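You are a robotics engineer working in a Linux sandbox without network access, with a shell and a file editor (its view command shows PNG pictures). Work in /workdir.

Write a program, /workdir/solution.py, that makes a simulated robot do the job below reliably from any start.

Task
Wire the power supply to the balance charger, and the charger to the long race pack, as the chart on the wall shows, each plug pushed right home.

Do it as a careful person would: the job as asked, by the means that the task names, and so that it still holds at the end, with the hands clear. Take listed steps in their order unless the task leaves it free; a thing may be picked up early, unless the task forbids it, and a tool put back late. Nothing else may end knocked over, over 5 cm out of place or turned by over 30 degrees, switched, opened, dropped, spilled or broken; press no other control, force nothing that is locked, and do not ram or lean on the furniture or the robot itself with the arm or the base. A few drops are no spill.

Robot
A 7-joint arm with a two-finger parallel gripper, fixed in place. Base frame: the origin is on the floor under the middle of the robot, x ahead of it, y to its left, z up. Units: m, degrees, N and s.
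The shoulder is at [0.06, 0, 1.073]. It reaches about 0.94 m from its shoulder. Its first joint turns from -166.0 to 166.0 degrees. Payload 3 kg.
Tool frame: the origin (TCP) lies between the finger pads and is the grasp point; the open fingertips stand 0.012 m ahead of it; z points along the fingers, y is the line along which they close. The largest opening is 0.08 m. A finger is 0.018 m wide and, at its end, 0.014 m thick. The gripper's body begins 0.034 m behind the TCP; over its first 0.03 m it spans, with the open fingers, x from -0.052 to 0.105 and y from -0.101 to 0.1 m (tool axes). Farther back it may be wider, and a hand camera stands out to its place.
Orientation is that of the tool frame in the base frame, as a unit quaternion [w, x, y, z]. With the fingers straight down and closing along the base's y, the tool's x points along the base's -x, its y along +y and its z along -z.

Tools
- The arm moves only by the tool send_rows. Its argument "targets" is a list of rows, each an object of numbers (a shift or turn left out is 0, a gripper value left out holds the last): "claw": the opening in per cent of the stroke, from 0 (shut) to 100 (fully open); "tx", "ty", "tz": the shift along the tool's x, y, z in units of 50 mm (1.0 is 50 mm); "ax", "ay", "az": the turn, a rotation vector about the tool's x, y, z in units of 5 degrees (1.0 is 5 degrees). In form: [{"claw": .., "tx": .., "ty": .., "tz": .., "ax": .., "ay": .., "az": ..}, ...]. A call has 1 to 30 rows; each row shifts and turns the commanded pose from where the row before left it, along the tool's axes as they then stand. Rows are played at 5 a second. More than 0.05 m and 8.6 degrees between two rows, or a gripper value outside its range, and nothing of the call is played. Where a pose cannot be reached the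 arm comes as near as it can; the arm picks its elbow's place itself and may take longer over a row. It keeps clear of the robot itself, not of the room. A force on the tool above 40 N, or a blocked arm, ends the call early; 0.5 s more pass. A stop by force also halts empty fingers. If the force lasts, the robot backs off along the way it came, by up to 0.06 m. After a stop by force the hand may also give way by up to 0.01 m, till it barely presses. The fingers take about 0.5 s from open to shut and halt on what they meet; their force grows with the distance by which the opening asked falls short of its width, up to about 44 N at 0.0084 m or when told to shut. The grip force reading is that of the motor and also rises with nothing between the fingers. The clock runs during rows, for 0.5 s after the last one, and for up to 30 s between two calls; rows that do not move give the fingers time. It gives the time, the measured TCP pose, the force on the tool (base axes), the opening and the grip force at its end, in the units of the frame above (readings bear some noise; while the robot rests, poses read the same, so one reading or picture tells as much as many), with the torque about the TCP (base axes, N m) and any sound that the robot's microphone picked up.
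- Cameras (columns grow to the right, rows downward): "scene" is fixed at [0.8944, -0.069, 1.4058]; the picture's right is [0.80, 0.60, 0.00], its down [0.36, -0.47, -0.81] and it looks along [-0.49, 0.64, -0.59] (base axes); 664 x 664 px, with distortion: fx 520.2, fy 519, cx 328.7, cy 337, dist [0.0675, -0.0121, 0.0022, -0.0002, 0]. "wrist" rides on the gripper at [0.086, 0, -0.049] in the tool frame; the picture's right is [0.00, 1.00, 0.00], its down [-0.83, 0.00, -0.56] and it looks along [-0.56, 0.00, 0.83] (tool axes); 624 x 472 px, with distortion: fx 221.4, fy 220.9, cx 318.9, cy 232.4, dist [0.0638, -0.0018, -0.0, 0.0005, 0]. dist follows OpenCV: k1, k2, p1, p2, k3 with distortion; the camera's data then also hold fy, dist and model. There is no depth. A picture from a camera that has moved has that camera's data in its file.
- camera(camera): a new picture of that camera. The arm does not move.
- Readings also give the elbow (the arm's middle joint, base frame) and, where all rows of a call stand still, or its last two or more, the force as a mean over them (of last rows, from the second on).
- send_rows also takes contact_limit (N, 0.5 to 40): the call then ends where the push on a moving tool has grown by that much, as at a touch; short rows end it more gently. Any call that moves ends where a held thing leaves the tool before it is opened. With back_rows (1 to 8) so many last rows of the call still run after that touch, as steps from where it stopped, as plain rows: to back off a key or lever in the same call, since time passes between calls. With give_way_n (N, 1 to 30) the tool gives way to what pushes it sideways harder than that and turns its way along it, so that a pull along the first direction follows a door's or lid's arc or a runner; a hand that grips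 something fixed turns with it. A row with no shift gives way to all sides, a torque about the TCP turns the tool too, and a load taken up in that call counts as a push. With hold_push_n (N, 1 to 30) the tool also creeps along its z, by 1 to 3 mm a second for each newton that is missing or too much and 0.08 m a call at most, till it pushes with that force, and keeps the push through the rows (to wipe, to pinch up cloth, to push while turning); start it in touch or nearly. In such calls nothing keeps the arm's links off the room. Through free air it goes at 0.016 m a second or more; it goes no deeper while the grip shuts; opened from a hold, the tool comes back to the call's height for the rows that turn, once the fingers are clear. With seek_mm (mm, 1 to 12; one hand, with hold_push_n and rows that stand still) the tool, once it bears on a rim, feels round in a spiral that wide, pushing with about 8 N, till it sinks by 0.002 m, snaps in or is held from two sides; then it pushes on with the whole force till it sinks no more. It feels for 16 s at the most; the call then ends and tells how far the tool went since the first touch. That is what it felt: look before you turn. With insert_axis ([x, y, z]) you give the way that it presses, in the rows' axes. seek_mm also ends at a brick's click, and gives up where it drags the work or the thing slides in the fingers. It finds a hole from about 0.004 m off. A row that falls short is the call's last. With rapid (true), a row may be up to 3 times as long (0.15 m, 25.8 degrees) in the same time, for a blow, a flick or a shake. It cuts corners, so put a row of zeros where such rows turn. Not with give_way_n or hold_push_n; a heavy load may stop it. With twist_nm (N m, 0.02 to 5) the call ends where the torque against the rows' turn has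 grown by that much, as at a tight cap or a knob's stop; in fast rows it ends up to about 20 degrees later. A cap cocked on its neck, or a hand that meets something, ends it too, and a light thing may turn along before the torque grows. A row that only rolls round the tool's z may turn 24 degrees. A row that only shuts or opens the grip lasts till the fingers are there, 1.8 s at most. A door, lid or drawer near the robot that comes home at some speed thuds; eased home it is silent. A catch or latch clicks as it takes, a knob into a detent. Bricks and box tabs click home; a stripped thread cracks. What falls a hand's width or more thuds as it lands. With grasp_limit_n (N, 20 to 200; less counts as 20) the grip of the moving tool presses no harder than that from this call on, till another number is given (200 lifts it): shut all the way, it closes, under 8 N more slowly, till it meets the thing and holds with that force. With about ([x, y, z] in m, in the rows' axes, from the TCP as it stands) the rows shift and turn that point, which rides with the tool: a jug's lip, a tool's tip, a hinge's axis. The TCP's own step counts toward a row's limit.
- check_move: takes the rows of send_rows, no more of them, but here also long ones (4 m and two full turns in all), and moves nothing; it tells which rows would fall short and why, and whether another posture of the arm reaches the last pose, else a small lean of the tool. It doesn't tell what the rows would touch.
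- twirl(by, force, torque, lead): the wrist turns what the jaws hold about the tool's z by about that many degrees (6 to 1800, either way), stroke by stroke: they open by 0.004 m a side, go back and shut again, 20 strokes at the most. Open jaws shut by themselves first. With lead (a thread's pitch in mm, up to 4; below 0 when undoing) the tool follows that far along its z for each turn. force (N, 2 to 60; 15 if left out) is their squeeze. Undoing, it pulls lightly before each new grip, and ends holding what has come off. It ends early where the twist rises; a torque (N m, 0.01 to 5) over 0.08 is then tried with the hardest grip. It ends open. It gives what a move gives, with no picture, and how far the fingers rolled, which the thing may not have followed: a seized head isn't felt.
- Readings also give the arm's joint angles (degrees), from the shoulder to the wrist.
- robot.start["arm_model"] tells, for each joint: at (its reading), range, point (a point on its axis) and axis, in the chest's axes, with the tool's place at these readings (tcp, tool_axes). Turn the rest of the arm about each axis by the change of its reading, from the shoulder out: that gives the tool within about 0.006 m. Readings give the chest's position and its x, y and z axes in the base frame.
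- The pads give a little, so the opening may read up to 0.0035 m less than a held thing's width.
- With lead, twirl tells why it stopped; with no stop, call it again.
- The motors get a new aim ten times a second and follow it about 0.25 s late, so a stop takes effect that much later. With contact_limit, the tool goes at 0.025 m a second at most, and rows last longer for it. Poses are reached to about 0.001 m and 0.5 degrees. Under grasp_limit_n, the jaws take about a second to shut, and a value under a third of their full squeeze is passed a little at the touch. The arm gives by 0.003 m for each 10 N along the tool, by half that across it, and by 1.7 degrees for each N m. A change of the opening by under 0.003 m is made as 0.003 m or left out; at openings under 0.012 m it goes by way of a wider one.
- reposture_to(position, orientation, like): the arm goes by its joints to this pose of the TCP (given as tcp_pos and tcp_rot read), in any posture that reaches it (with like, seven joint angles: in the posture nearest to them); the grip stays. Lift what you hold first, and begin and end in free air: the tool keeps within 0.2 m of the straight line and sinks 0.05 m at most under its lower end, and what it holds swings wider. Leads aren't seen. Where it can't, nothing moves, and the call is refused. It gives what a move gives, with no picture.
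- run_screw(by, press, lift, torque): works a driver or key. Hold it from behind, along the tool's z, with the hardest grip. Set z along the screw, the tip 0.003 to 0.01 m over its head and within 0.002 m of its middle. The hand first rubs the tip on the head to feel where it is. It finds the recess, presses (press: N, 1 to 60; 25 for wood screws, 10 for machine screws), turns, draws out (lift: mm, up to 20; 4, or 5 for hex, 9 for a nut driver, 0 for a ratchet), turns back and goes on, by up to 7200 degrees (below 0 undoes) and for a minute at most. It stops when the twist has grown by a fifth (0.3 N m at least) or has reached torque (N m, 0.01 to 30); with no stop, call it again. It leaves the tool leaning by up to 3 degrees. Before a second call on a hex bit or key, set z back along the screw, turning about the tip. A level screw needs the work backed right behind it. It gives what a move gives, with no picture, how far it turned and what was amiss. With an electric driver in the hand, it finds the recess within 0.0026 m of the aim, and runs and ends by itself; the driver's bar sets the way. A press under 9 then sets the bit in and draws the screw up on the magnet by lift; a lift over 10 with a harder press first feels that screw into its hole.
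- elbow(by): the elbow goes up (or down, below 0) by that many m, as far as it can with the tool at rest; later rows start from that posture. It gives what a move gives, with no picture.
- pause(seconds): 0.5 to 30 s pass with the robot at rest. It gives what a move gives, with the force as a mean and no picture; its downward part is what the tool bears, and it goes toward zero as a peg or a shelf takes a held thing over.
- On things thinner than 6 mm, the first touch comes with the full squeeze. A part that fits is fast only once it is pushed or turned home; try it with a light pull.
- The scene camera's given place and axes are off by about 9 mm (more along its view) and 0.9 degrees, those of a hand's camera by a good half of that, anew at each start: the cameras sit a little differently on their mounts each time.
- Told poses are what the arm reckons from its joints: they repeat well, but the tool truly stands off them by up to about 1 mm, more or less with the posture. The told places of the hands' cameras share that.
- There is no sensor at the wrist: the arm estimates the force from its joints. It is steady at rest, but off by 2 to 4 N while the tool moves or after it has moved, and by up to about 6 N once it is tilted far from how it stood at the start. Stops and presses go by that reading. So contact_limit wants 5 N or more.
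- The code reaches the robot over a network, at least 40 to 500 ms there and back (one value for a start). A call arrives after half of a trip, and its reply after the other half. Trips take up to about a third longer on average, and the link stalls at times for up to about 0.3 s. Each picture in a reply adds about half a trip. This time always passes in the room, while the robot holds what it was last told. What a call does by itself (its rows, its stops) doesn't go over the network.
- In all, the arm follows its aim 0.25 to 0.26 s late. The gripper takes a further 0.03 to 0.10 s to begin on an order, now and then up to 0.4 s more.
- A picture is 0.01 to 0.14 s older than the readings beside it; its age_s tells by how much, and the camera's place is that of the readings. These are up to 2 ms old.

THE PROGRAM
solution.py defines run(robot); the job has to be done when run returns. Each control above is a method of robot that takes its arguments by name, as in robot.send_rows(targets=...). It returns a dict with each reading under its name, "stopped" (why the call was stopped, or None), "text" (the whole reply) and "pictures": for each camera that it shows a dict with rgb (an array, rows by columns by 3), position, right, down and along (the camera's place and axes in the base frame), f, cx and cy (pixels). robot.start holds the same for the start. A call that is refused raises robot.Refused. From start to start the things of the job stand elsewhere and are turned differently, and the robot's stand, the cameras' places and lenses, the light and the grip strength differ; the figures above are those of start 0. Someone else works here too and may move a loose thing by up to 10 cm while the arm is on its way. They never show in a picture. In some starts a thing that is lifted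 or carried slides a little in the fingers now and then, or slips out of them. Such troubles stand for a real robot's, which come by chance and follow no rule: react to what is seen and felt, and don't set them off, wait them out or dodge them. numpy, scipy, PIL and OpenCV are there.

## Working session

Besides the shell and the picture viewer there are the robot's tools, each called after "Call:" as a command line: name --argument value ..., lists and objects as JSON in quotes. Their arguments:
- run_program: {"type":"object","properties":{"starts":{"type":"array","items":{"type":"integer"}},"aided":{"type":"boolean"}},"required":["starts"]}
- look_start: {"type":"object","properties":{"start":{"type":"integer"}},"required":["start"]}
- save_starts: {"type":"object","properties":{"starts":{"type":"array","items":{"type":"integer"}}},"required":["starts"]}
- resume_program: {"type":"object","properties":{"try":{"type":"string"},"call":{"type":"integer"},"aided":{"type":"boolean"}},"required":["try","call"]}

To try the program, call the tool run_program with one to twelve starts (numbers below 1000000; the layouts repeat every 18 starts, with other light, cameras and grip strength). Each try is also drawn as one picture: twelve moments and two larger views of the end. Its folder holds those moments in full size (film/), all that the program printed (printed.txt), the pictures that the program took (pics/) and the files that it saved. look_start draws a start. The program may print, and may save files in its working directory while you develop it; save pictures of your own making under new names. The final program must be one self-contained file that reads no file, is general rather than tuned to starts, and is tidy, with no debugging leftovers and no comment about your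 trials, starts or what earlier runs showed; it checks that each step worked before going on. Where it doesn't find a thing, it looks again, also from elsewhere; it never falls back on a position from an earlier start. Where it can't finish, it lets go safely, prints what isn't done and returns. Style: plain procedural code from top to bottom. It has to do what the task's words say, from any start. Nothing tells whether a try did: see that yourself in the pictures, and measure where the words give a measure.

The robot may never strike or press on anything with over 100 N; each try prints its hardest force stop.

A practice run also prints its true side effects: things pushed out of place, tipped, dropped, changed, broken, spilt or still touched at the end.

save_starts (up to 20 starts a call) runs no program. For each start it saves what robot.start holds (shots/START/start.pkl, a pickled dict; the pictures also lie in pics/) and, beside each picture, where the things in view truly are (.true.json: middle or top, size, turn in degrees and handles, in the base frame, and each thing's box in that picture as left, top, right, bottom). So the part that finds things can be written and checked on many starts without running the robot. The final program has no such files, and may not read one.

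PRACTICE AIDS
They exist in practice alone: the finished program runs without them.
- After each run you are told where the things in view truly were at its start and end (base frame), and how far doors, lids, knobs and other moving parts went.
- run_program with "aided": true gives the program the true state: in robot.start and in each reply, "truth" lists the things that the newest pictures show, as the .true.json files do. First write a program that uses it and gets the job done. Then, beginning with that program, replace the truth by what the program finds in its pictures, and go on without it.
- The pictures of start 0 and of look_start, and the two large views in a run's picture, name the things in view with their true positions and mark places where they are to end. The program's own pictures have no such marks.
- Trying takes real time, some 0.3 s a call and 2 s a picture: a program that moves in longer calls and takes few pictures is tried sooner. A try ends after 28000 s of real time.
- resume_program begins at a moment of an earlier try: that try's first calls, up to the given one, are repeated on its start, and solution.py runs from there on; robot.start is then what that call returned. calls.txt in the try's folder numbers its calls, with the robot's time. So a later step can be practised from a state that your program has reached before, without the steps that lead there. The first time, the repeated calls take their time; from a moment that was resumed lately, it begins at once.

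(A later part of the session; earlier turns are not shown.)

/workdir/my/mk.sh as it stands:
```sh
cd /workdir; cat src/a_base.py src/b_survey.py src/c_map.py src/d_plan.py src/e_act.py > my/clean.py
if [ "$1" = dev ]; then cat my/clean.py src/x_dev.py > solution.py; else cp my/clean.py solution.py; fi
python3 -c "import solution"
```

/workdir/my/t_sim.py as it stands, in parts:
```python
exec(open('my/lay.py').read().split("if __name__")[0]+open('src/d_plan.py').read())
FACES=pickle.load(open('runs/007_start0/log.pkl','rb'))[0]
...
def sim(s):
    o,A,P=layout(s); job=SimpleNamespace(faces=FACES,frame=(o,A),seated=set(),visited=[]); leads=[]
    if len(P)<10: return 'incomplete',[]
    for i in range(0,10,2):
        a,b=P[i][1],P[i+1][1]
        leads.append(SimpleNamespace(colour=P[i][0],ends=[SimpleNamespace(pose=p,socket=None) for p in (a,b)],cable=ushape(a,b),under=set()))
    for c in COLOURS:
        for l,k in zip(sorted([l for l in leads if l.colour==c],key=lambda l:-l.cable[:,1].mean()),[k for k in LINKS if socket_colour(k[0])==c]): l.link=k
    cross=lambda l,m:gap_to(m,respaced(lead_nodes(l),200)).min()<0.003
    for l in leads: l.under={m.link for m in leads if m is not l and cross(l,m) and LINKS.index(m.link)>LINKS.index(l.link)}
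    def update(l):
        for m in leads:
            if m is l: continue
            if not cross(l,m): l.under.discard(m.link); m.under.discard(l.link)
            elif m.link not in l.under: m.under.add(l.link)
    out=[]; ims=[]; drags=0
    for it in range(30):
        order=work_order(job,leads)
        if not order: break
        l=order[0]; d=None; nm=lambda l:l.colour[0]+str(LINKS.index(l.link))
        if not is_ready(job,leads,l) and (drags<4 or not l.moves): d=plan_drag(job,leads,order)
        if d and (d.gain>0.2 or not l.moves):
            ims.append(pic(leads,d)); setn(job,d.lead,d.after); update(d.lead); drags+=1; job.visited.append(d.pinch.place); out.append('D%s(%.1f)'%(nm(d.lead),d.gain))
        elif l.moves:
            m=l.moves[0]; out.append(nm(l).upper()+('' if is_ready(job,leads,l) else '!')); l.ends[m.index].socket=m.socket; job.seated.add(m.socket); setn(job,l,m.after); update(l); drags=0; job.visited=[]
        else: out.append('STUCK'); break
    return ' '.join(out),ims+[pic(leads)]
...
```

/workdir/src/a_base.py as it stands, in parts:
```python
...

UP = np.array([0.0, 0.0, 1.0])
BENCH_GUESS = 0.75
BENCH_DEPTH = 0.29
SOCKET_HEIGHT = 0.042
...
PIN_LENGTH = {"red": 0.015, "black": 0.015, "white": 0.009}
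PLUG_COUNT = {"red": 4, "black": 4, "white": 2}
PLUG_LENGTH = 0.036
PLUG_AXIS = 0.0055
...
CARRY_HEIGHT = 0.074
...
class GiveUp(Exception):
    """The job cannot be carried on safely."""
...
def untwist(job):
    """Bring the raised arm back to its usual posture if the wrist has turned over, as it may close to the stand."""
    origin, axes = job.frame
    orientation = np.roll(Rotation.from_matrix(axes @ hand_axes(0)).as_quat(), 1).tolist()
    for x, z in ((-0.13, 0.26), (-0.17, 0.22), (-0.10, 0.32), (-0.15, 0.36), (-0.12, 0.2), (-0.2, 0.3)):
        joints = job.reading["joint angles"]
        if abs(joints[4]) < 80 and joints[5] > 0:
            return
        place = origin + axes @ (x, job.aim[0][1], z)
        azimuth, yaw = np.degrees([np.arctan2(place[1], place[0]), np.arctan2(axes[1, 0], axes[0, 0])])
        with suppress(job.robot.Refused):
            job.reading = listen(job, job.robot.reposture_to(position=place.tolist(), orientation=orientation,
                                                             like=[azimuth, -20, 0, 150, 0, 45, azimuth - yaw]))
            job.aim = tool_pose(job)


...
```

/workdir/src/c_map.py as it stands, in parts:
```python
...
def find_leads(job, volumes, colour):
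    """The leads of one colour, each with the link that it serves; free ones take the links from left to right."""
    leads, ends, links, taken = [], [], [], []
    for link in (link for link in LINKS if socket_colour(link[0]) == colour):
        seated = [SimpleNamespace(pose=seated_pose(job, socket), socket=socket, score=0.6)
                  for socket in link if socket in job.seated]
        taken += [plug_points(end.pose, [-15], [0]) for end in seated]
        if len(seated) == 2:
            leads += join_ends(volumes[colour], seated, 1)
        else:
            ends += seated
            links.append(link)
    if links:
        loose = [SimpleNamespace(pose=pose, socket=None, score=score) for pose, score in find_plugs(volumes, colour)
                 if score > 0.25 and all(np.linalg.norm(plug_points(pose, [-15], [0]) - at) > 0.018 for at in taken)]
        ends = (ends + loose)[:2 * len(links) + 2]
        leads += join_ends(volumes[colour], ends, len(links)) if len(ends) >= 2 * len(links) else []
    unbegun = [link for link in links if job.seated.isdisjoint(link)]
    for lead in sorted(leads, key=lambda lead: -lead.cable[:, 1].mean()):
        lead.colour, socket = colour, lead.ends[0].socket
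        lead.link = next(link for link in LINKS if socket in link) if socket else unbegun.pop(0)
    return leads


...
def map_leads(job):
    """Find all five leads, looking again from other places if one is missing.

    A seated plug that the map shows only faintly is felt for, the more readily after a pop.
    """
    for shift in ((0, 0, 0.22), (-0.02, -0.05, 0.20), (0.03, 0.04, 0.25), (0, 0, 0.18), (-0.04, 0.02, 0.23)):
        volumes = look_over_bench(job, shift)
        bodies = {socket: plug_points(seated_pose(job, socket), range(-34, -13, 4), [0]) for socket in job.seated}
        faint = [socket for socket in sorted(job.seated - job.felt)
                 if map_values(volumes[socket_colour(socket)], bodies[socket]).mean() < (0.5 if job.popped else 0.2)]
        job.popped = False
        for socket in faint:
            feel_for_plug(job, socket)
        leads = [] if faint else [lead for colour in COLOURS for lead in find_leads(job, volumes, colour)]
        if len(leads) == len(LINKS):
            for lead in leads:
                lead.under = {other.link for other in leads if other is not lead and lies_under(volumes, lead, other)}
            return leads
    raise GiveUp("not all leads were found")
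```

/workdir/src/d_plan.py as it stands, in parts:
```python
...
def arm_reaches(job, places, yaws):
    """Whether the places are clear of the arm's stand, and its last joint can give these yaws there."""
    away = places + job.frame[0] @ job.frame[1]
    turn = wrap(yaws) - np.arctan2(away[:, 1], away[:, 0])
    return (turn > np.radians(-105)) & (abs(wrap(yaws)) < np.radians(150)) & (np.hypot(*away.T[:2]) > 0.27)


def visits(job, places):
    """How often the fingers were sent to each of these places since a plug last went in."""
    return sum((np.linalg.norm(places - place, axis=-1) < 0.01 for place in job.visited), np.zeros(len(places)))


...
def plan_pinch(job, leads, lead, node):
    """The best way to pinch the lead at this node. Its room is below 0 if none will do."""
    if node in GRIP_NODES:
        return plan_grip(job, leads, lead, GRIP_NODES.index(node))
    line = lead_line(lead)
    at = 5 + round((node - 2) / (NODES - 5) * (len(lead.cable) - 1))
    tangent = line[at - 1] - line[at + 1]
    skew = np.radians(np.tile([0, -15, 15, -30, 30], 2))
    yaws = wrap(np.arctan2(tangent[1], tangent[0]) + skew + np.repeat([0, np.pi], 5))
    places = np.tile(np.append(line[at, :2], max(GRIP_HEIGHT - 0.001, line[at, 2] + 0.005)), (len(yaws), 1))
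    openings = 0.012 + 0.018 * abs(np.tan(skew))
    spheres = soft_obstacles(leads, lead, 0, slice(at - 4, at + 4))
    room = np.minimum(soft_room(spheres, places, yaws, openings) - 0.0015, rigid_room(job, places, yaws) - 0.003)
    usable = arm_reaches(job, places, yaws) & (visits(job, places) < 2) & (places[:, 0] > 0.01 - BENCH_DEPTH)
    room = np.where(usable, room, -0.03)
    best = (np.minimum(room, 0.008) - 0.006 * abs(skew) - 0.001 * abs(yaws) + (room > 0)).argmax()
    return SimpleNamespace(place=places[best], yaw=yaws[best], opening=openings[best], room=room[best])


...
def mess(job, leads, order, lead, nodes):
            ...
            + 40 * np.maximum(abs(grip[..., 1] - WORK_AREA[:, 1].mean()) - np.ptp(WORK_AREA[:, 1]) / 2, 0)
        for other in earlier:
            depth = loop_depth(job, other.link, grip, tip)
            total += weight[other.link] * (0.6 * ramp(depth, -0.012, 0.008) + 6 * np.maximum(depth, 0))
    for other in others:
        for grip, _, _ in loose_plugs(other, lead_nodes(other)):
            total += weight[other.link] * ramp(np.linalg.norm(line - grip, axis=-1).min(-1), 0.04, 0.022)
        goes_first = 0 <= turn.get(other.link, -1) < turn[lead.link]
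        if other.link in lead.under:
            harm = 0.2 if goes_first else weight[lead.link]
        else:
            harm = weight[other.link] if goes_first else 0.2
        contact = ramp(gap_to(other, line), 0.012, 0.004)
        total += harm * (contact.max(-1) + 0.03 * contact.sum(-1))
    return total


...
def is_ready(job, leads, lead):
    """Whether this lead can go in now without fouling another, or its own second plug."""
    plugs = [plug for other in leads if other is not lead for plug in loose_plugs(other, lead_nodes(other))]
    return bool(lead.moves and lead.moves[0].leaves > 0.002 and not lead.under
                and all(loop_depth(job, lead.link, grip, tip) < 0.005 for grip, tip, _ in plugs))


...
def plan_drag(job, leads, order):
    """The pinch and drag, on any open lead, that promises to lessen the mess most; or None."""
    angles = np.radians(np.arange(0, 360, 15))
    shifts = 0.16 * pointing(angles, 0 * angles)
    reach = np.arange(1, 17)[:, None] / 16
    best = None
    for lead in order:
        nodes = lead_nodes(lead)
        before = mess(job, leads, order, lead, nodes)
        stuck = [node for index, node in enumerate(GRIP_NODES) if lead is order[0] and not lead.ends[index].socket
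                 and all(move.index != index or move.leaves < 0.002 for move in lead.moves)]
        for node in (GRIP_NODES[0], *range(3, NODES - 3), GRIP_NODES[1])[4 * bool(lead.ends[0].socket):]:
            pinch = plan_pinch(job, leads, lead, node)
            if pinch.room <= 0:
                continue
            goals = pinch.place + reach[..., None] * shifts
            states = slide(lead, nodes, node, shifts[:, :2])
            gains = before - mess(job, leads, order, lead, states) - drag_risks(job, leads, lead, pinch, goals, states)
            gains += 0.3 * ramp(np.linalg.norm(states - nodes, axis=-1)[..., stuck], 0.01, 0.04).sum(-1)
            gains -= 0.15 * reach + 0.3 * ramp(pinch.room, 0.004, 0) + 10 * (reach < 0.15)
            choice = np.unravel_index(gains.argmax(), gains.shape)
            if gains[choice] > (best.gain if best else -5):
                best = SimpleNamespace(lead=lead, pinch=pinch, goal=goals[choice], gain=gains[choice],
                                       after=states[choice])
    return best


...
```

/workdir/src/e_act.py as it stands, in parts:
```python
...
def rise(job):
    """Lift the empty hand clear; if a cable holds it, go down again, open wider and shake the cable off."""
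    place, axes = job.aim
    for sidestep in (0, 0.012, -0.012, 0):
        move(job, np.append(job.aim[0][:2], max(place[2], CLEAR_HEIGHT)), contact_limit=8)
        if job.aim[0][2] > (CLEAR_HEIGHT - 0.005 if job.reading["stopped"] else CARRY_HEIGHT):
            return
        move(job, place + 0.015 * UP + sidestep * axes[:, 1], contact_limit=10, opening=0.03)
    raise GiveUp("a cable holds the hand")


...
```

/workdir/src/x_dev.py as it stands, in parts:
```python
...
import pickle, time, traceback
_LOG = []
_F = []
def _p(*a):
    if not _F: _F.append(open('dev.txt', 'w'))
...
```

```bash
cd /workdir; ls runs/022_start4; cat runs/022_start4/dev.txt 2>/dev/null | cut -c1-220; cat my/exp2.py
```

```text
calls.txt
dev.txt
film
film.png
pics
printed.txt
solution.py
r0.37>0.28 yaw -47  -26, 19   -34,  2   -38, -2   -42,  1w 2 (row 2: the arm would meet the robot's body; short by 0.009 m and 0.0 degrees) z49   -42, 61    -31, 64  
r0.32>0.26 yaw -27  -61, 21   -20,-11    65,-28   126,-25  U   2, 40    -6, 48      2, 57  
r0.36>0.30 yaw  -4   -1, 10    -6, -8   -23,-12  -132,-26  U   2, 40    -6, 49      1, 57  
r0.36>0.32 yaw -61  -18, 21   -50, 10   -60,  5   -26, 20    -11, 49     15, 59  
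r0.33>0.24 yaw  34  -12, 15    83, 13    99,  9   131,-29  U   2, 40    -7, 48      0, 58  
r0.39>0.33 yaw   8   13, 13    34, -1    40, -9    30, 12     -3, 48    -13, 58  
r0.39>0.32 yaw  26    3, 11   -70,  5   -94,  1    16, 10     -6, 48     -2, 58  
r0.33>0.28 yaw  70   30, 18    61,  2    83,  2    73, 43     44, 62     56, 80  
r0.31>0.27 yaw  40   66, 35    89, 23    86, 24    66, 42     49, 67     60, 83  
r0.29>0.26 yaw  38   79, 47   101, 39   100, 46    90, 51w 5 (row 5: joint 4 at its end (1 is at the shoulder); short by 0.009 m and 0.0 degrees) z77 U   2, 41    -6, 48     -0, 57  
r0.34>0.30 yaw  74   22, 22    49,  8    57,  8    24, 23     -4, 48    -13, 58  
r0.35>0.30 yaw -29    3, 11   -84,  6   -97,  5   -54, 18    -24, 52     32, 64  
r0.32>0.26 yaw  37  -47, 22   -33, -4    70, -5    90, 63w 7 (row 7: joint 4 at its end (1 is at the shoulder); short by 0.01 m and 0.0 degrees) z96 U   2, 41    -6, 48      0, 57  
r0.35>0.26 yaw 101   23, 25    36,  9    56,  8    66, 50     52, 70     62, 86  
r0.39>0.32 yaw  62   81, 51    96, 47   100, 41    81, 44  U  -4, 41    -8, 48      9, 58  
r0.31>0.24 yaw -82  -30, 20   -58,  1   100, -7   158,-23  U   1, 40    -7, 48      2, 58  
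r0.37>0.27 yaw 115   20, 27    20, 11    51,  5    58, 39     31, 56     48, 74  
r0.36>0.30 yaw  74   42, 27   -12,  5    -9, -3    67, 38     39, 60     52, 78  
r0.39>0.32 yaw -56   73, 50    88, 43    88, 38    70, 46     25, 53     45, 72  
r0.36>0.31 yaw -30   60, 24    86, 15    95, 13    62, 23     21, 52     43, 71  
r0.39>0.31 yaw  34   41, 16    77,  9    97,  7    62, 22     19, 50     42, 69  
r0.30>0.26 yaw 121  -50, 38   -38,  9    41, 10    69, 59     59, 78     69, 93  
r0.36>0.28 yaw  39   88, 67   103, 62   108, 59    90, 66  U   1, 41    -8, 48      3, 57  
r0.34>0.21 yaw  -2   -3, 10    85,  1   140,  2   115, -3w 4 (row 4: joint 4 at its end (1 is at the shoulder); short by 0.009 m and 0.0 degrees) z69 U   4, 41    -6, 48     -0, 57  
r0.36>0.32 yaw -80  -18, 23   -33,  9    -9,  8    20, 26     -0, 48    -30, 63  
r0.31>0.27 yaw  -6  -58, 19   -28,-12    60,-22   130,-24  U   1, 41    -7, 48      3, 57  
r0.33>0.26 yaw  80   22, 20    60,  8    72,  8    84, 75  U   2, 40    -7, 48      1, 57  
r0.37>0.30 yaw -58  -20, 22   -48, 10   -32,  4    61, 40      6, 48    -30, 63  
# solution.py = library + body; job set up from the logged survey of whichever start it is
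import sys,pickle,json,numpy as np
S={}
for s in (0,4,7,11,13,15):
    faces,mount,frame,L=pickle.load(open(f'runs/007_start{s}/log.pkl','rb'))
    S[tuple(json.load(open(f'shots/{s}/pics/000_scene.json'))['position'])]=(faces,mount,frame)
src=''.join(open(f'src/{n}.py').read() for n in ('a_base','b_survey','c_map','d_plan','e_act'))
src+=f'''
from numpy import array
S={S!r}
_F=[]
def P(*a):
    if not _F: _F.append(open('dev.txt','w'))
    print(*a,file=_F[0],flush=True)
def mkjob(robot):
    c=np.array(robot.start['pictures']['scene']['position'])
    faces,mount,frame=S[min(S,key=lambda k:np.linalg.norm(c-k))]
    job = SimpleNamespace(robot=robot, reading=robot.start, heard="", frame=frame, mount=mount, faces=faces, seated=set(), random=np.random.default_rng(0))
    job.aim = tool_pose(job)
    return job
def plugs(job,colour=None):
    o,A=job.frame
    return [np.r_[(np.array(t['centre'])-o)@A, wrap(np.radians(t['yaw']+90)-np.arctan2(A[1,0],A[0,0])), t['tilt']-90] for t in job.reading.get('truth') or [] if 'plug' in t['name'] and (colour is None or colour in t['name'])]
def near(job,p,colour=None):
    return min(plugs(job,colour),key=lambda t:np.linalg.norm(t[:3]-p))
def inhand(job):
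    p,R=tool_pose(job); t=near(job,p); d=t[:3]-p
    return '%4.0f %3.0f %3d %4.1f'%(1000*d@heading(t[3]),1000*d[2],t[4],1000*job.reading['grip_width'])
'''
open('solution.py','w').write(src+open(sys.argv[1]).read())
```

```bash
cd /workdir; python3 - <<'E'
import re
def sub(f,a,b):
    s=open(f).read(); assert s.count(a)==1,(f,a,s.count(a)); open(f,'w').write(s.replace(a,b))
sub('src/a_base.py','UP = np.array([0.0, 0.0, 1.0])\n','UP = np.array([0.0, 0.0, 1.0])\nSHOULDER = np.array([0.06, 0.0, 1.073])\n')
sub('src/a_base.py','if abs(joints[4]) < 80 and joints[5] > 0:','if abs(joints[4]) < 60 and joints[5] > 0:')
sub('src/a_base.py','PLUG_COUNT = {"red": 4, "black": 4, "white": 2}\n','')
sub('src/x_dev.py','_LOG = []\n','_LOG = []\nPLUG_COUNT = {"red": 4, "black": 4, "white": 2}\n')
sub('src/d_plan.py','away = places + job.frame[0] @ job.frame[1]','away = places + (job.frame[0] - SHOULDER) @ job.frame[1]')
sub('src/d_plan.py','(np.hypot(*away.T[:2]) > 0.27)','(np.hypot(*away.T[:2]) > 0.285)')
sub('src/d_plan.py','[4 * bool(lead.ends[0].socket):]','[7 * bool(lead.ends[0].socket):]')
sub('src/d_plan.py','''    usable = arm_reaches(job, places, yaws) & (visits(job, places) < 2) & (places[:, 0] > 0.01 - BENCH_DEPTH)
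''','''    usable = arm_reaches(job, places, yaws) & (visits(job, places) < 2) \\
        & (places[:, 0] > 0.01 - BENCH_DEPTH) & (places[:, 2] < 0.02)
''')
sub('src/e_act.py','else CARRY_HEIGHT):','else 0.04):')
sub('src/d_plan.py','''    return bool(lead.moves and lead.moves[0].leaves > 0.002 and not lead.under
''','''    return bool(lead.moves and lead.moves[0].leaves > 0.002 and lead.under <= lead.hooked
''')
sub('src/d_plan.py','''        if other.link in lead.under:
            harm = 0.2 if goes_first else weight[lead.link]
''','''        if other.link in lead.hooked:
            harm = 0.1
        elif other.link in lead.under:
            harm = 0.2 if goes_first else weight[lead.link]
''')
sub('src/c_map.py','''            return leads
    raise GiveUp("not all''','''            for lead in leads:
                lead.hooked = {other.link for other in leads if other.link in lead.under and lead.link in other.under}
            return leads
    raise GiveUp("not all''')
s=open('my/t_sim.py').read().replace("under=set()))","under=set(),hooked=set()))"); open('my/t_sim.py','w').write(s)
E
grep -n "PLUG_COUNT" my/*.py src/*.py | cut -c1-80; sh my/mk.sh dev; (timeout 500 python3 my/t_sim.py "range(0,9)" my/z.png &  timeout 500 python3 my/t_sim.py "range(9,18)" my/z2.png; wait)
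```

```text
my/clean.py:45:PLUG_COUNT = {"red": 4, "black": 4, "white": 2}
src/x_dev.py:6:PLUG_COUNT = {"red": 4, "black": 4, "white": 2}
src/x_dev.py:51:_wrap('find_leads', lambda r, job, v, c: len(r) * 2 < PLUG_COUNT
0 R0 R0 B1 B1 Dw3(0.8) R2 R2 Dw3(1.3) B4 B4 W3 W3 13s
9 B1 B1 R0 R0 Db4(1.4) Dw3(0.7) Dr2(0.5) W3 W3 Dr2(0.8) R2 R2 B4 B4 15s
10 Db1(1.2) Dr2(0.7) B1 B1 R0 R0 W3 W3 R2 R2 B4 B4 18s
1 Dr2(2.6) Db4(0.7) Db1(0.3) R0 R0 Dr2(1.3) B1 B1 W3 W3 B4 B4 Dr2(1.4) R2 R2 27s
2 Dr2(2.0) Dr2(2.7) B1 B1 R0 R0 W3 W3 R2 R2 B4 B4 15s
3 B1 B1 R0 R0 Dw3(2.8) W3 W3 R2 R2 Db4(2.0) B4 B4 9s
11 Db1(2.3) Db4(0.7) Dr0(0.6) Dr2(0.4) B1 B1 Dr0(0.6) R0 R0 W3 W3 R2 R2 B4 B4 41s
4 Db1(2.3) Dr2(1.2) B1 B1 R0 R0 Dw3(0.8) Dw3(0.3) B4 B4 R2 R2 W3 W3 24s
12 Dr2(0.7) B1 B1 R0 R0 Dw3(2.3) R2 R2 B4 B4 Dw3(0.7) W3 W3 17s
5 B1 B1 R0 R0 Dw3(0.9) R2 R2 Dw3(1.1) B4 B4 W3 W3 8s
13 Dr2(2.0) Dr2(1.1) B1 B1 R0 R0 Dw3(0.5) B4 B4 W3 W3 R2 R2 18s
6 Dr2(1.2) Db1(1.4) R0 R0 Db1(0.6) B1 B1 Db4(0.6) W3 W3 R2 R2 B4 B4 29s
14 Dr2(1.2) B1 B1 R0 R0 Dw3(2.0) Db4(1.2) R2 R2 W3 W3 B4 B4 20s
15 B1 B1 R0 R0 Db4(0.8) W3 W3 R2 R2 B4 B4 8s
7 B1 B1 R0 R0 Dw3(1.6) Db4(1.5) R2 R2 Dw3(0.9) W3 W3 B4 B4 18s
16 Db1(2.7) Dr2(0.4) B1 B1 R0 R0 B4 B4 W3 W3 R2 R2 16s
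8 Dr2(1.3) R0 R0 Dr2(0.4) B1! B1 W3 W3 B4 B4 R2 R2 19s
17 Db4(1.0) Dw3(0.7) Dr2(0.6) B1 B1 R0 R0 W3 W3 R2 R2 B4 B4 27s
```

Call:
run_program --starts '[22,31,19,24,34,26,28,35]' --aided true

```text
start 22: the program ran to its end; ended at 1333 s after 629 calls; force stops 0; side effects: none; picture: runs/023_start22/film.png
truly, at the start (base frame, m): red charging lead middle [0.416, 0.511, 0.753]; red lead plug middle [0.516, 0.566, 0.755], turned -83.0 degrees; red lead plug middle [0.526, 0.482, 0.755], turned -83.0 degrees; black charging lead middle [0.438, 0.408, 0.753]; black lead plug middle [0.55, 0.388, 0.755], turned -122.0 degrees; black lead plug middle [0.506, 0.316, 0.755], turned -122.0 degrees; red charging lead middle [0.388, 0.17, 0.753]; red lead plug middle [0.484, 0.232, 0.755], turned -79.0 degrees; red lead plug middle [0.5, 0.149, 0.755], turned -79.0 degrees; white charging lead middle [0.379, 0.066, 0.753]; white lead plug middle [0.474, 0.112, 0.755], turned -90.0 degrees; white lead plug middle [0.489, 0.028, 0.755], turned -87.0 degrees; black charging lead middle [0.37, 0.044, 0.753]; black lead plug middle [0.483, 0.062, 0.755], turned -102.0 degrees; black lead plug middle [0.463, -0.02, 0.755], turned -103.0 degrees
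truly, at the end (base frame, m): red charging lead middle [0.485, 0.379, 0.773]; red lead plug middle [0.583, 0.455, 0.792], turned -90.0 degrees; red lead plug middle [0.583, 0.302, 0.792], turned -90.0 degrees; black charging lead middle [0.485, 0.339, 0.772]; black lead plug middle [0.583, 0.415, 0.792], turned -90.0 degrees; black lead plug middle [0.583, 0.264, 0.792], turned -90.0 degrees; red charging lead middle [0.492, 0.112, 0.776]; red lead plug middle [0.583, 0.196, 0.792], turned -90.0 degrees; red lead plug middle [0.583, 0.005, 0.792], turned -90.0 degrees; white charging lead middle [0.532, 0.014, 0.818]; white lead plug middle [0.58, 0.12, 0.792], turned -89.0 degrees; white lead plug middle [0.58, -0.04, 0.792], turned -90.0 degrees; black charging lead middle [0.541, 0.026, 0.794]; black lead plug middle [0.583, 0.158, 0.792], turned -90.0 degrees; black lead plug middle [0.583, -0.085, 0.792], turned -90.0 degrees
All five leads are plugged in as the chart shows.

start 31: the program ran to its end; ended at 1439 s after 629 calls; force stops 5, the hardest at 40 N; side effects: none; picture: runs/023_start31/film.png
truly, at the start (base frame, m): red charging lead middle [-0.032, 0.522, 0.751]; red lead plug middle [0.026, 0.62, 0.755], turned -52.0 degrees; red lead plug middle [0.077, 0.554, 0.755], turned -52.0 degrees; black charging lead middle [0.135, 0.51, 0.753]; black lead plug middle [0.181, 0.609, 0.755], turned -46.0 degrees; black lead plug middle [0.239, 0.562, 0.755], turned -45.0 degrees; red charging lead middle [0.156, 0.504, 0.753]; red lead plug middle [0.223, 0.6, 0.755], turned -57.0 degrees; red lead plug middle [0.264, 0.526, 0.755], turned -52.0 degrees; white charging lead middle [0.29, 0.352, 0.753]; white lead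 plug middle [0.302, 0.462, 0.755], turned -29.0 degrees; white lead plug middle [0.376, 0.422, 0.755], turned -29.0 degrees; black charging lead middle [0.299, 0.259, 0.753]; black lead plug middle [0.39, 0.328, 0.755], turned -73.0 degrees; black lead plug middle [0.411, 0.247, 0.755], turned -75.0 degrees; teal club t-shirt middle [0.711, 0.014, 0.798], its own corners (two of the hem, then the upper outer ends) [[0.783, -0.047, 0.757], [0.69, 0.008, 0.756], [0.859, 0.048, 0.766], [0.718, -0.078, 0.755]], the middle of its top edge [0.656, 0.115, 0.758], 12% lying open
truly, at the end (base frame, m): red charging lead middle [0.181, 0.575, 0.773]; red lead plug middle [0.197, 0.699, 0.792], turned -45.0 degrees; red lead plug middle [0.305, 0.591, 0.792], turned -45.0 degrees; black charging lead middle [0.209, 0.548, 0.771]; black lead plug middle [0.225, 0.671, 0.792], turned -45.0 degrees; black lead plug middle [0.332, 0.564, 0.792], turned -45.0 degrees; red charging lead middle [0.38, 0.382, 0.775]; red lead plug middle [0.38, 0.516, 0.792], turned -45.0 degrees; red lead plug middle [0.515, 0.381, 0.792], turned -45.0 degrees; white charging lead middle [0.422, 0.336, 0.771]; white lead plug middle [0.432, 0.46, 0.792], turned -45.0 degrees; white lead plug middle [0.545, 0.347, 0.792], turned -45.0 degrees; black charging lead middle [0.436, 0.346, 0.775]; black lead plug middle [0.407, 0.489, 0.792], turned -45.0 degrees; black lead plug middle [0.579, 0.317, 0.792], turned -45.0 degrees
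All five leads are plugged in as the chart shows.

start 19: the program ran to its end; ended at 1029 s after 502 calls; force stops 0; side effects: none; picture: runs/023_start19/film.png
truly, at the start (base frame, m): red charging lead middle [-0.045, 0.617, 0.753]; red lead plug middle [0.035, 0.697, 0.755], turned -67.0 degrees; red lead plug middle [0.068, 0.62, 0.755], turned -67.0 degrees; black charging lead middle [0.045, 0.514, 0.752]; black lead plug middle [0.134, 0.586, 0.755], turned -73.0 degrees; black lead plug middle [0.159, 0.505, 0.755], turned -73.0 degrees; red charging lead middle [0.177, 0.516, 0.756]; red lead plug middle [0.174, 0.634, 0.755], turned -51.0 degrees; red lead plug middle [0.227, 0.569, 0.755], turned -51.0 degrees; white charging lead middle [0.386, 0.27, 0.753]; white lead plug middle [0.39, 0.381, 0.755], turned -24.0 degrees; white lead plug middle [0.466, 0.346, 0.755], turned -24.0 degrees; black charging lead middle [0.483, 0.224, 0.753]; black lead plug middle [0.534, 0.326, 0.755], turned -48.0 degrees; black lead plug middle [0.59, 0.263, 0.755], turned -48.0 degrees; teal club t-shirt middle [0.676, 0.049, 0.798], its own corners (two of the hem, then the upper outer ends) [[0.748, -0.012, 0.757], [0.655, 0.043, 0.756], [0.824, 0.084, 0.766], [0.682, -0.042, 0.755]], the middle of its top edge [0.62, 0.15, 0.758], 12% lying open
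truly, at the end (base frame, m): red charging lead middle [0.146, 0.61, 0.773]; red lead plug middle [0.162, 0.734, 0.792], turned -45.0 degrees; red lead plug middle [0.27, 0.626, 0.792], turned -45.0 degrees; black charging lead middle [0.173, 0.584, 0.771]; black lead plug middle [0.19, 0.706, 0.792], turned -45.0 degrees; black lead plug middle [0.297, 0.599, 0.792], turned -45.0 degrees; red lead plug middle [0.48, 0.416, 0.792], turned -45.0 degrees; white charging lead middle [0.385, 0.373, 0.77]; white lead plug middle [0.509, 0.382, 0.792], turned -45.0 degrees
All five leads are plugged in as the chart shows.

start 24: the program ran to its end; ended at 1265 s after 637 calls; force stops 1, the hardest at 40 N; side effects: none; picture: runs/023_start24/film.png
truly, at the start (base frame, m): red charging lead middle [0.014, 0.643, 0.753]; red lead plug middle [0.089, 0.729, 0.755], turned -63.0 degrees; red lead plug middle [0.127, 0.655, 0.755], turned -63.0 degrees; black charging lead middle [0.208, 0.563, 0.753]; black lead plug middle [0.253, 0.668, 0.755], turned -45.0 degrees; black lead plug middle [0.313, 0.608, 0.755], turned -45.0 degrees; red charging lead middle [0.236, 0.473, 0.753]; red lead plug middle [0.247, 0.577, 0.755], turned -18.0 degrees; red lead plug middle [0.327, 0.551, 0.755], turned -18.0 degrees; white charging lead middle [0.248, 0.377, 0.752]; white lead plug middle [0.31, 0.469, 0.755], turned -56.0 degrees; white lead plug middle [0.357, 0.399, 0.755], turned -56.0 degrees; black charging lead middle [0.4, 0.274, 0.753]; black lead plug middle [0.45, 0.377, 0.755], turned -47.0 degrees; black lead plug middle [0.507, 0.315, 0.755], turned -47.0 degrees
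truly, at the end (base frame, m): red charging lead middle [0.145, 0.682, 0.772]; red lead plug middle [0.162, 0.805, 0.792], turned -45.0 degrees; red lead plug middle [0.27, 0.697, 0.792], turned -45.0 degrees; black charging lead middle [0.176, 0.652, 0.773]; black lead plug middle [0.19, 0.777, 0.792], turned -45.0 degrees; black lead plug middle [0.297, 0.67, 0.792], turned -45.0 degrees; red charging lead middle [0.341, 0.494, 0.774]; red lead plug middle [0.345, 0.622, 0.792], turned -45.0 degrees; red lead plug middle [0.48, 0.487, 0.792], turned -45.0 degrees; white charging lead middle [0.386, 0.442, 0.771]; white lead plug middle [0.396, 0.566, 0.792], turned -45.0 degrees; white lead plug middle [0.509, 0.453, 0.792], turned -45.0 degrees; black charging lead middle [0.401, 0.453, 0.775]; black lead plug middle [0.372, 0.595, 0.792], turned -45.0 degrees; black lead plug middle [0.543, 0.423, 0.792], turned -45.0 degrees
All five leads are plugged in as the chart shows.

start 34: the program ran to its end; ended at 1116 s after 536 calls; force stops 0; side effects: none; picture: runs/023_start34/film.png
truly, at the start (base frame, m): red charging lead middle [0.064, 0.621, 0.752]; red lead plug middle [0.155, 0.69, 0.755], turned -75.0 degrees; red lead plug middle [0.177, 0.609, 0.755], turned -75.0 degrees; black charging lead middle [0.301, 0.573, 0.753]; black lead plug middle [0.3, 0.687, 0.755], turned -21.0 degrees; black lead plug middle [0.378, 0.657, 0.755], turned -21.0 degrees; red charging lead middle [0.327, 0.468, 0.753]; red lead plug middle [0.392, 0.561, 0.755], turned -57.0 degrees; red lead plug middle [0.438, 0.491, 0.755], turned -56.0 degrees; white charging lead middle [0.322, 0.359, 0.753]; white lead plug middle [0.371,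 0.459, 0.756], turned -50.0 degrees; white lead plug middle [0.428, 0.392, 0.755], turned -50.0 degrees; black charging lead middle [0.371, 0.261, 0.75]; black lead plug middle [0.469, 0.318, 0.755], turned -81.0 degrees; black lead plug middle [0.482, 0.235, 0.755], turned -81.0 degrees
truly, at the end (base frame, m): red charging lead middle [0.287, 0.611, 0.772]; red lead plug middle [0.303, 0.734, 0.792], turned -45.0 degrees; red lead plug middle [0.411, 0.626, 0.792], turned -45.0 degrees; black charging lead middle [0.314, 0.583, 0.774]; black lead plug middle [0.331, 0.706, 0.792], turned -45.0 degrees; black lead plug middle [0.438, 0.599, 0.792], turned -45.0 degrees; red charging lead middle [0.487, 0.418, 0.774]; red lead plug middle [0.486, 0.551, 0.792], turned -45.0 degrees; red lead plug middle [0.621, 0.416, 0.792], turned -45.0 degrees; white charging lead middle [0.528, 0.371, 0.772]; white lead plug middle [0.538, 0.495, 0.792], turned -44.0 degrees; white lead plug middle [0.651, 0.382, 0.792], turned -46.0 degrees; black charging lead middle [0.542, 0.382, 0.775]; black lead plug middle [0.513, 0.524, 0.792], turned -45.0 degrees; black lead plug middle [0.685, 0.352, 0.792], turned -45.0 degrees
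All five leads are plugged in as the chart shows.

start 26: the program ran to its end; ended at 953 s after 473 calls; force stops 0; side effects: none; picture: runs/023_start26/film.png
truly, at the start (base frame, m): red charging lead middle [-0.006, 0.67, 0.752]; red lead plug middle [0.081, 0.744, 0.755], turned -71.0 degrees; red lead plug middle [0.108, 0.664, 0.755], turned -71.0 degrees; black charging lead middle [0.221, 0.466, 0.752]; black lead plug middle [0.23, 0.579, 0.755], turned -26.0 degrees; black lead plug middle [0.305, 0.543, 0.755], turned -26.0 degrees; red charging lead middle [0.261, 0.537, 0.753]; red lead plug middle [0.301, 0.648, 0.755], turned -49.0 degrees; red lead plug middle [0.357, 0.585, 0.755], turned -49.0 degrees; white charging lead middle [0.378, 0.391, 0.753]; white lead plug middle [0.382, 0.502, 0.755], turned -24.0 degrees; white lead plug middle [0.458, 0.467, 0.755], turned -24.0 degrees; black charging lead middle [0.505, 0.272, 0.753]; black lead plug middle [0.565, 0.368, 0.755], turned -53.0 degrees; black lead plug middle [0.615, 0.301, 0.755], turned -53.0 degrees
truly, at the end (base frame, m): red charging lead middle [0.217, 0.681, 0.772]; red lead plug middle [0.232, 0.805, 0.792], turned -45.0 degrees; red lead plug middle [0.34, 0.697, 0.792], turned -45.0 degrees; black charging lead middle [0.244, 0.654, 0.773]; black lead plug middle [0.261, 0.777, 0.792], turned -45.0 degrees; black lead plug middle [0.367, 0.67, 0.792], turned -45.0 degrees
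All five leads are plugged in as the chart shows.

start 28: the program ran to its end; ended at 1025 s after 508 calls; force stops 0; side effects: none; picture: runs/023_start28/film.png
truly, at the start (base frame, m): red charging lead middle [0.065, 0.674, 0.753]; red lead plug middle [0.07, 0.787, 0.755], turned -24.0 degrees; red lead plug middle [0.147, 0.753, 0.755], turned -24.0 degrees; black charging lead middle [0.187, 0.588, 0.753]; black lead plug middle [0.231, 0.693, 0.755], turned -44.0 degrees; black lead plug middle [0.291, 0.634, 0.755], turned -44.0 degrees; red charging lead middle [0.226, 0.442, 0.754]; red lead plug middle [0.268, 0.552, 0.755], turned -39.0 degrees; red lead plug middle [0.317, 0.496, 0.755], turned -36.0 degrees; white charging lead middle [0.276, 0.375, 0.753]; white lead plug middle [0.344, 0.452, 0.755], turned -64.0 degrees; white lead plug middle [0.39, 0.392, 0.755], turned -63.0 degrees; black charging lead middle [0.492, 0.212, 0.753]; black lead plug middle [0.519, 0.323, 0.755], turned -35.0 degrees; black lead plug middle [0.588, 0.274, 0.755], turned -35.0 degrees
truly, at the end (base frame, m): red charging lead middle [0.182, 0.645, 0.772]; red lead plug middle [0.197, 0.77, 0.792], turned -46.0 degrees; red lead plug middle [0.305, 0.661, 0.792], turned -45.0 degrees; black charging lead middle [0.209, 0.619, 0.771]; black lead plug middle [0.225, 0.741, 0.792], turned -45.0 degrees; black lead plug middle [0.332, 0.635, 0.792], turned -45.0 degrees; red charging lead middle [0.381, 0.453, 0.775]; red lead plug middle [0.38, 0.587, 0.792], turned -45.0 degrees; white charging lead middle [0.421, 0.407, 0.77]
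All five leads are plugged in as the chart shows.

start 35: the program ran to its end; ended at 983 s after 501 calls; force stops 0; side effects: none; picture: runs/023_start35/film.png
truly, at the start (base frame, m): red charging lead middle [0.041, 0.658, 0.753]; red lead plug middle [0.095, 0.758, 0.755], turned -50.0 degrees; red lead plug middle [0.149, 0.694, 0.755], turned -50.0 degrees; black charging lead middle [0.203, 0.506, 0.753]; black lead plug middle [0.266, 0.602, 0.755], turned -56.0 degrees; black lead plug middle [0.313, 0.532, 0.755], turned -54.0 degrees; red charging lead middle [0.24, 0.453, 0.754]; red lead plug middle [0.277, 0.561, 0.755], turned -41.0 degrees; red lead plug middle [0.34, 0.505, 0.755], turned -41.0 degrees; white charging lead middle [0.376, 0.392, 0.753]; white lead plug middle [0.435, 0.486, 0.755], turned -53.0 degrees; white lead plug middle [0.485, 0.418, 0.755], turned -55.0 degrees; black charging lead middle [0.427, 0.305, 0.753]; black lead plug middle [0.528, 0.358, 0.755], turned -85.0 degrees; black lead plug middle [0.536, 0.274, 0.755], turned -84.0 degrees
truly, at the end (base frame, m): red charging lead middle [0.181, 0.646, 0.772]; red lead plug middle [0.197, 0.77, 0.792], turned -45.0 degrees; red lead plug middle [0.305, 0.662, 0.792], turned -45.0 degrees; black charging lead middle [0.208, 0.618, 0.773]; black lead plug middle [0.225, 0.741, 0.792], turned -45.0 degrees; black lead plug middle [0.332, 0.635, 0.792], turned -45.0 degrees; red charging lead middle [0.381, 0.453, 0.775]; red lead plug middle [0.38, 0.587, 0.792], turned -45.0 degrees; red lead plug middle [0.515, 0.451, 0.792], turned -45.0 degrees; white charging lead middle [0.421, 0.408, 0.771]; white lead plug middle [0.432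, 0.531, 0.792], turned -45.0 degrees; white lead plug middle [0.545, 0.417, 0.792], turned -45.0 degrees; black charging lead middle [0.434, 0.415, 0.78]; black lead plug middle [0.407, 0.56, 0.792], turned -45.0 degrees; black lead plug middle [0.579, 0.388, 0.792], turned -46.0 degrees
All five leads are plugged in as the chart shows.
```

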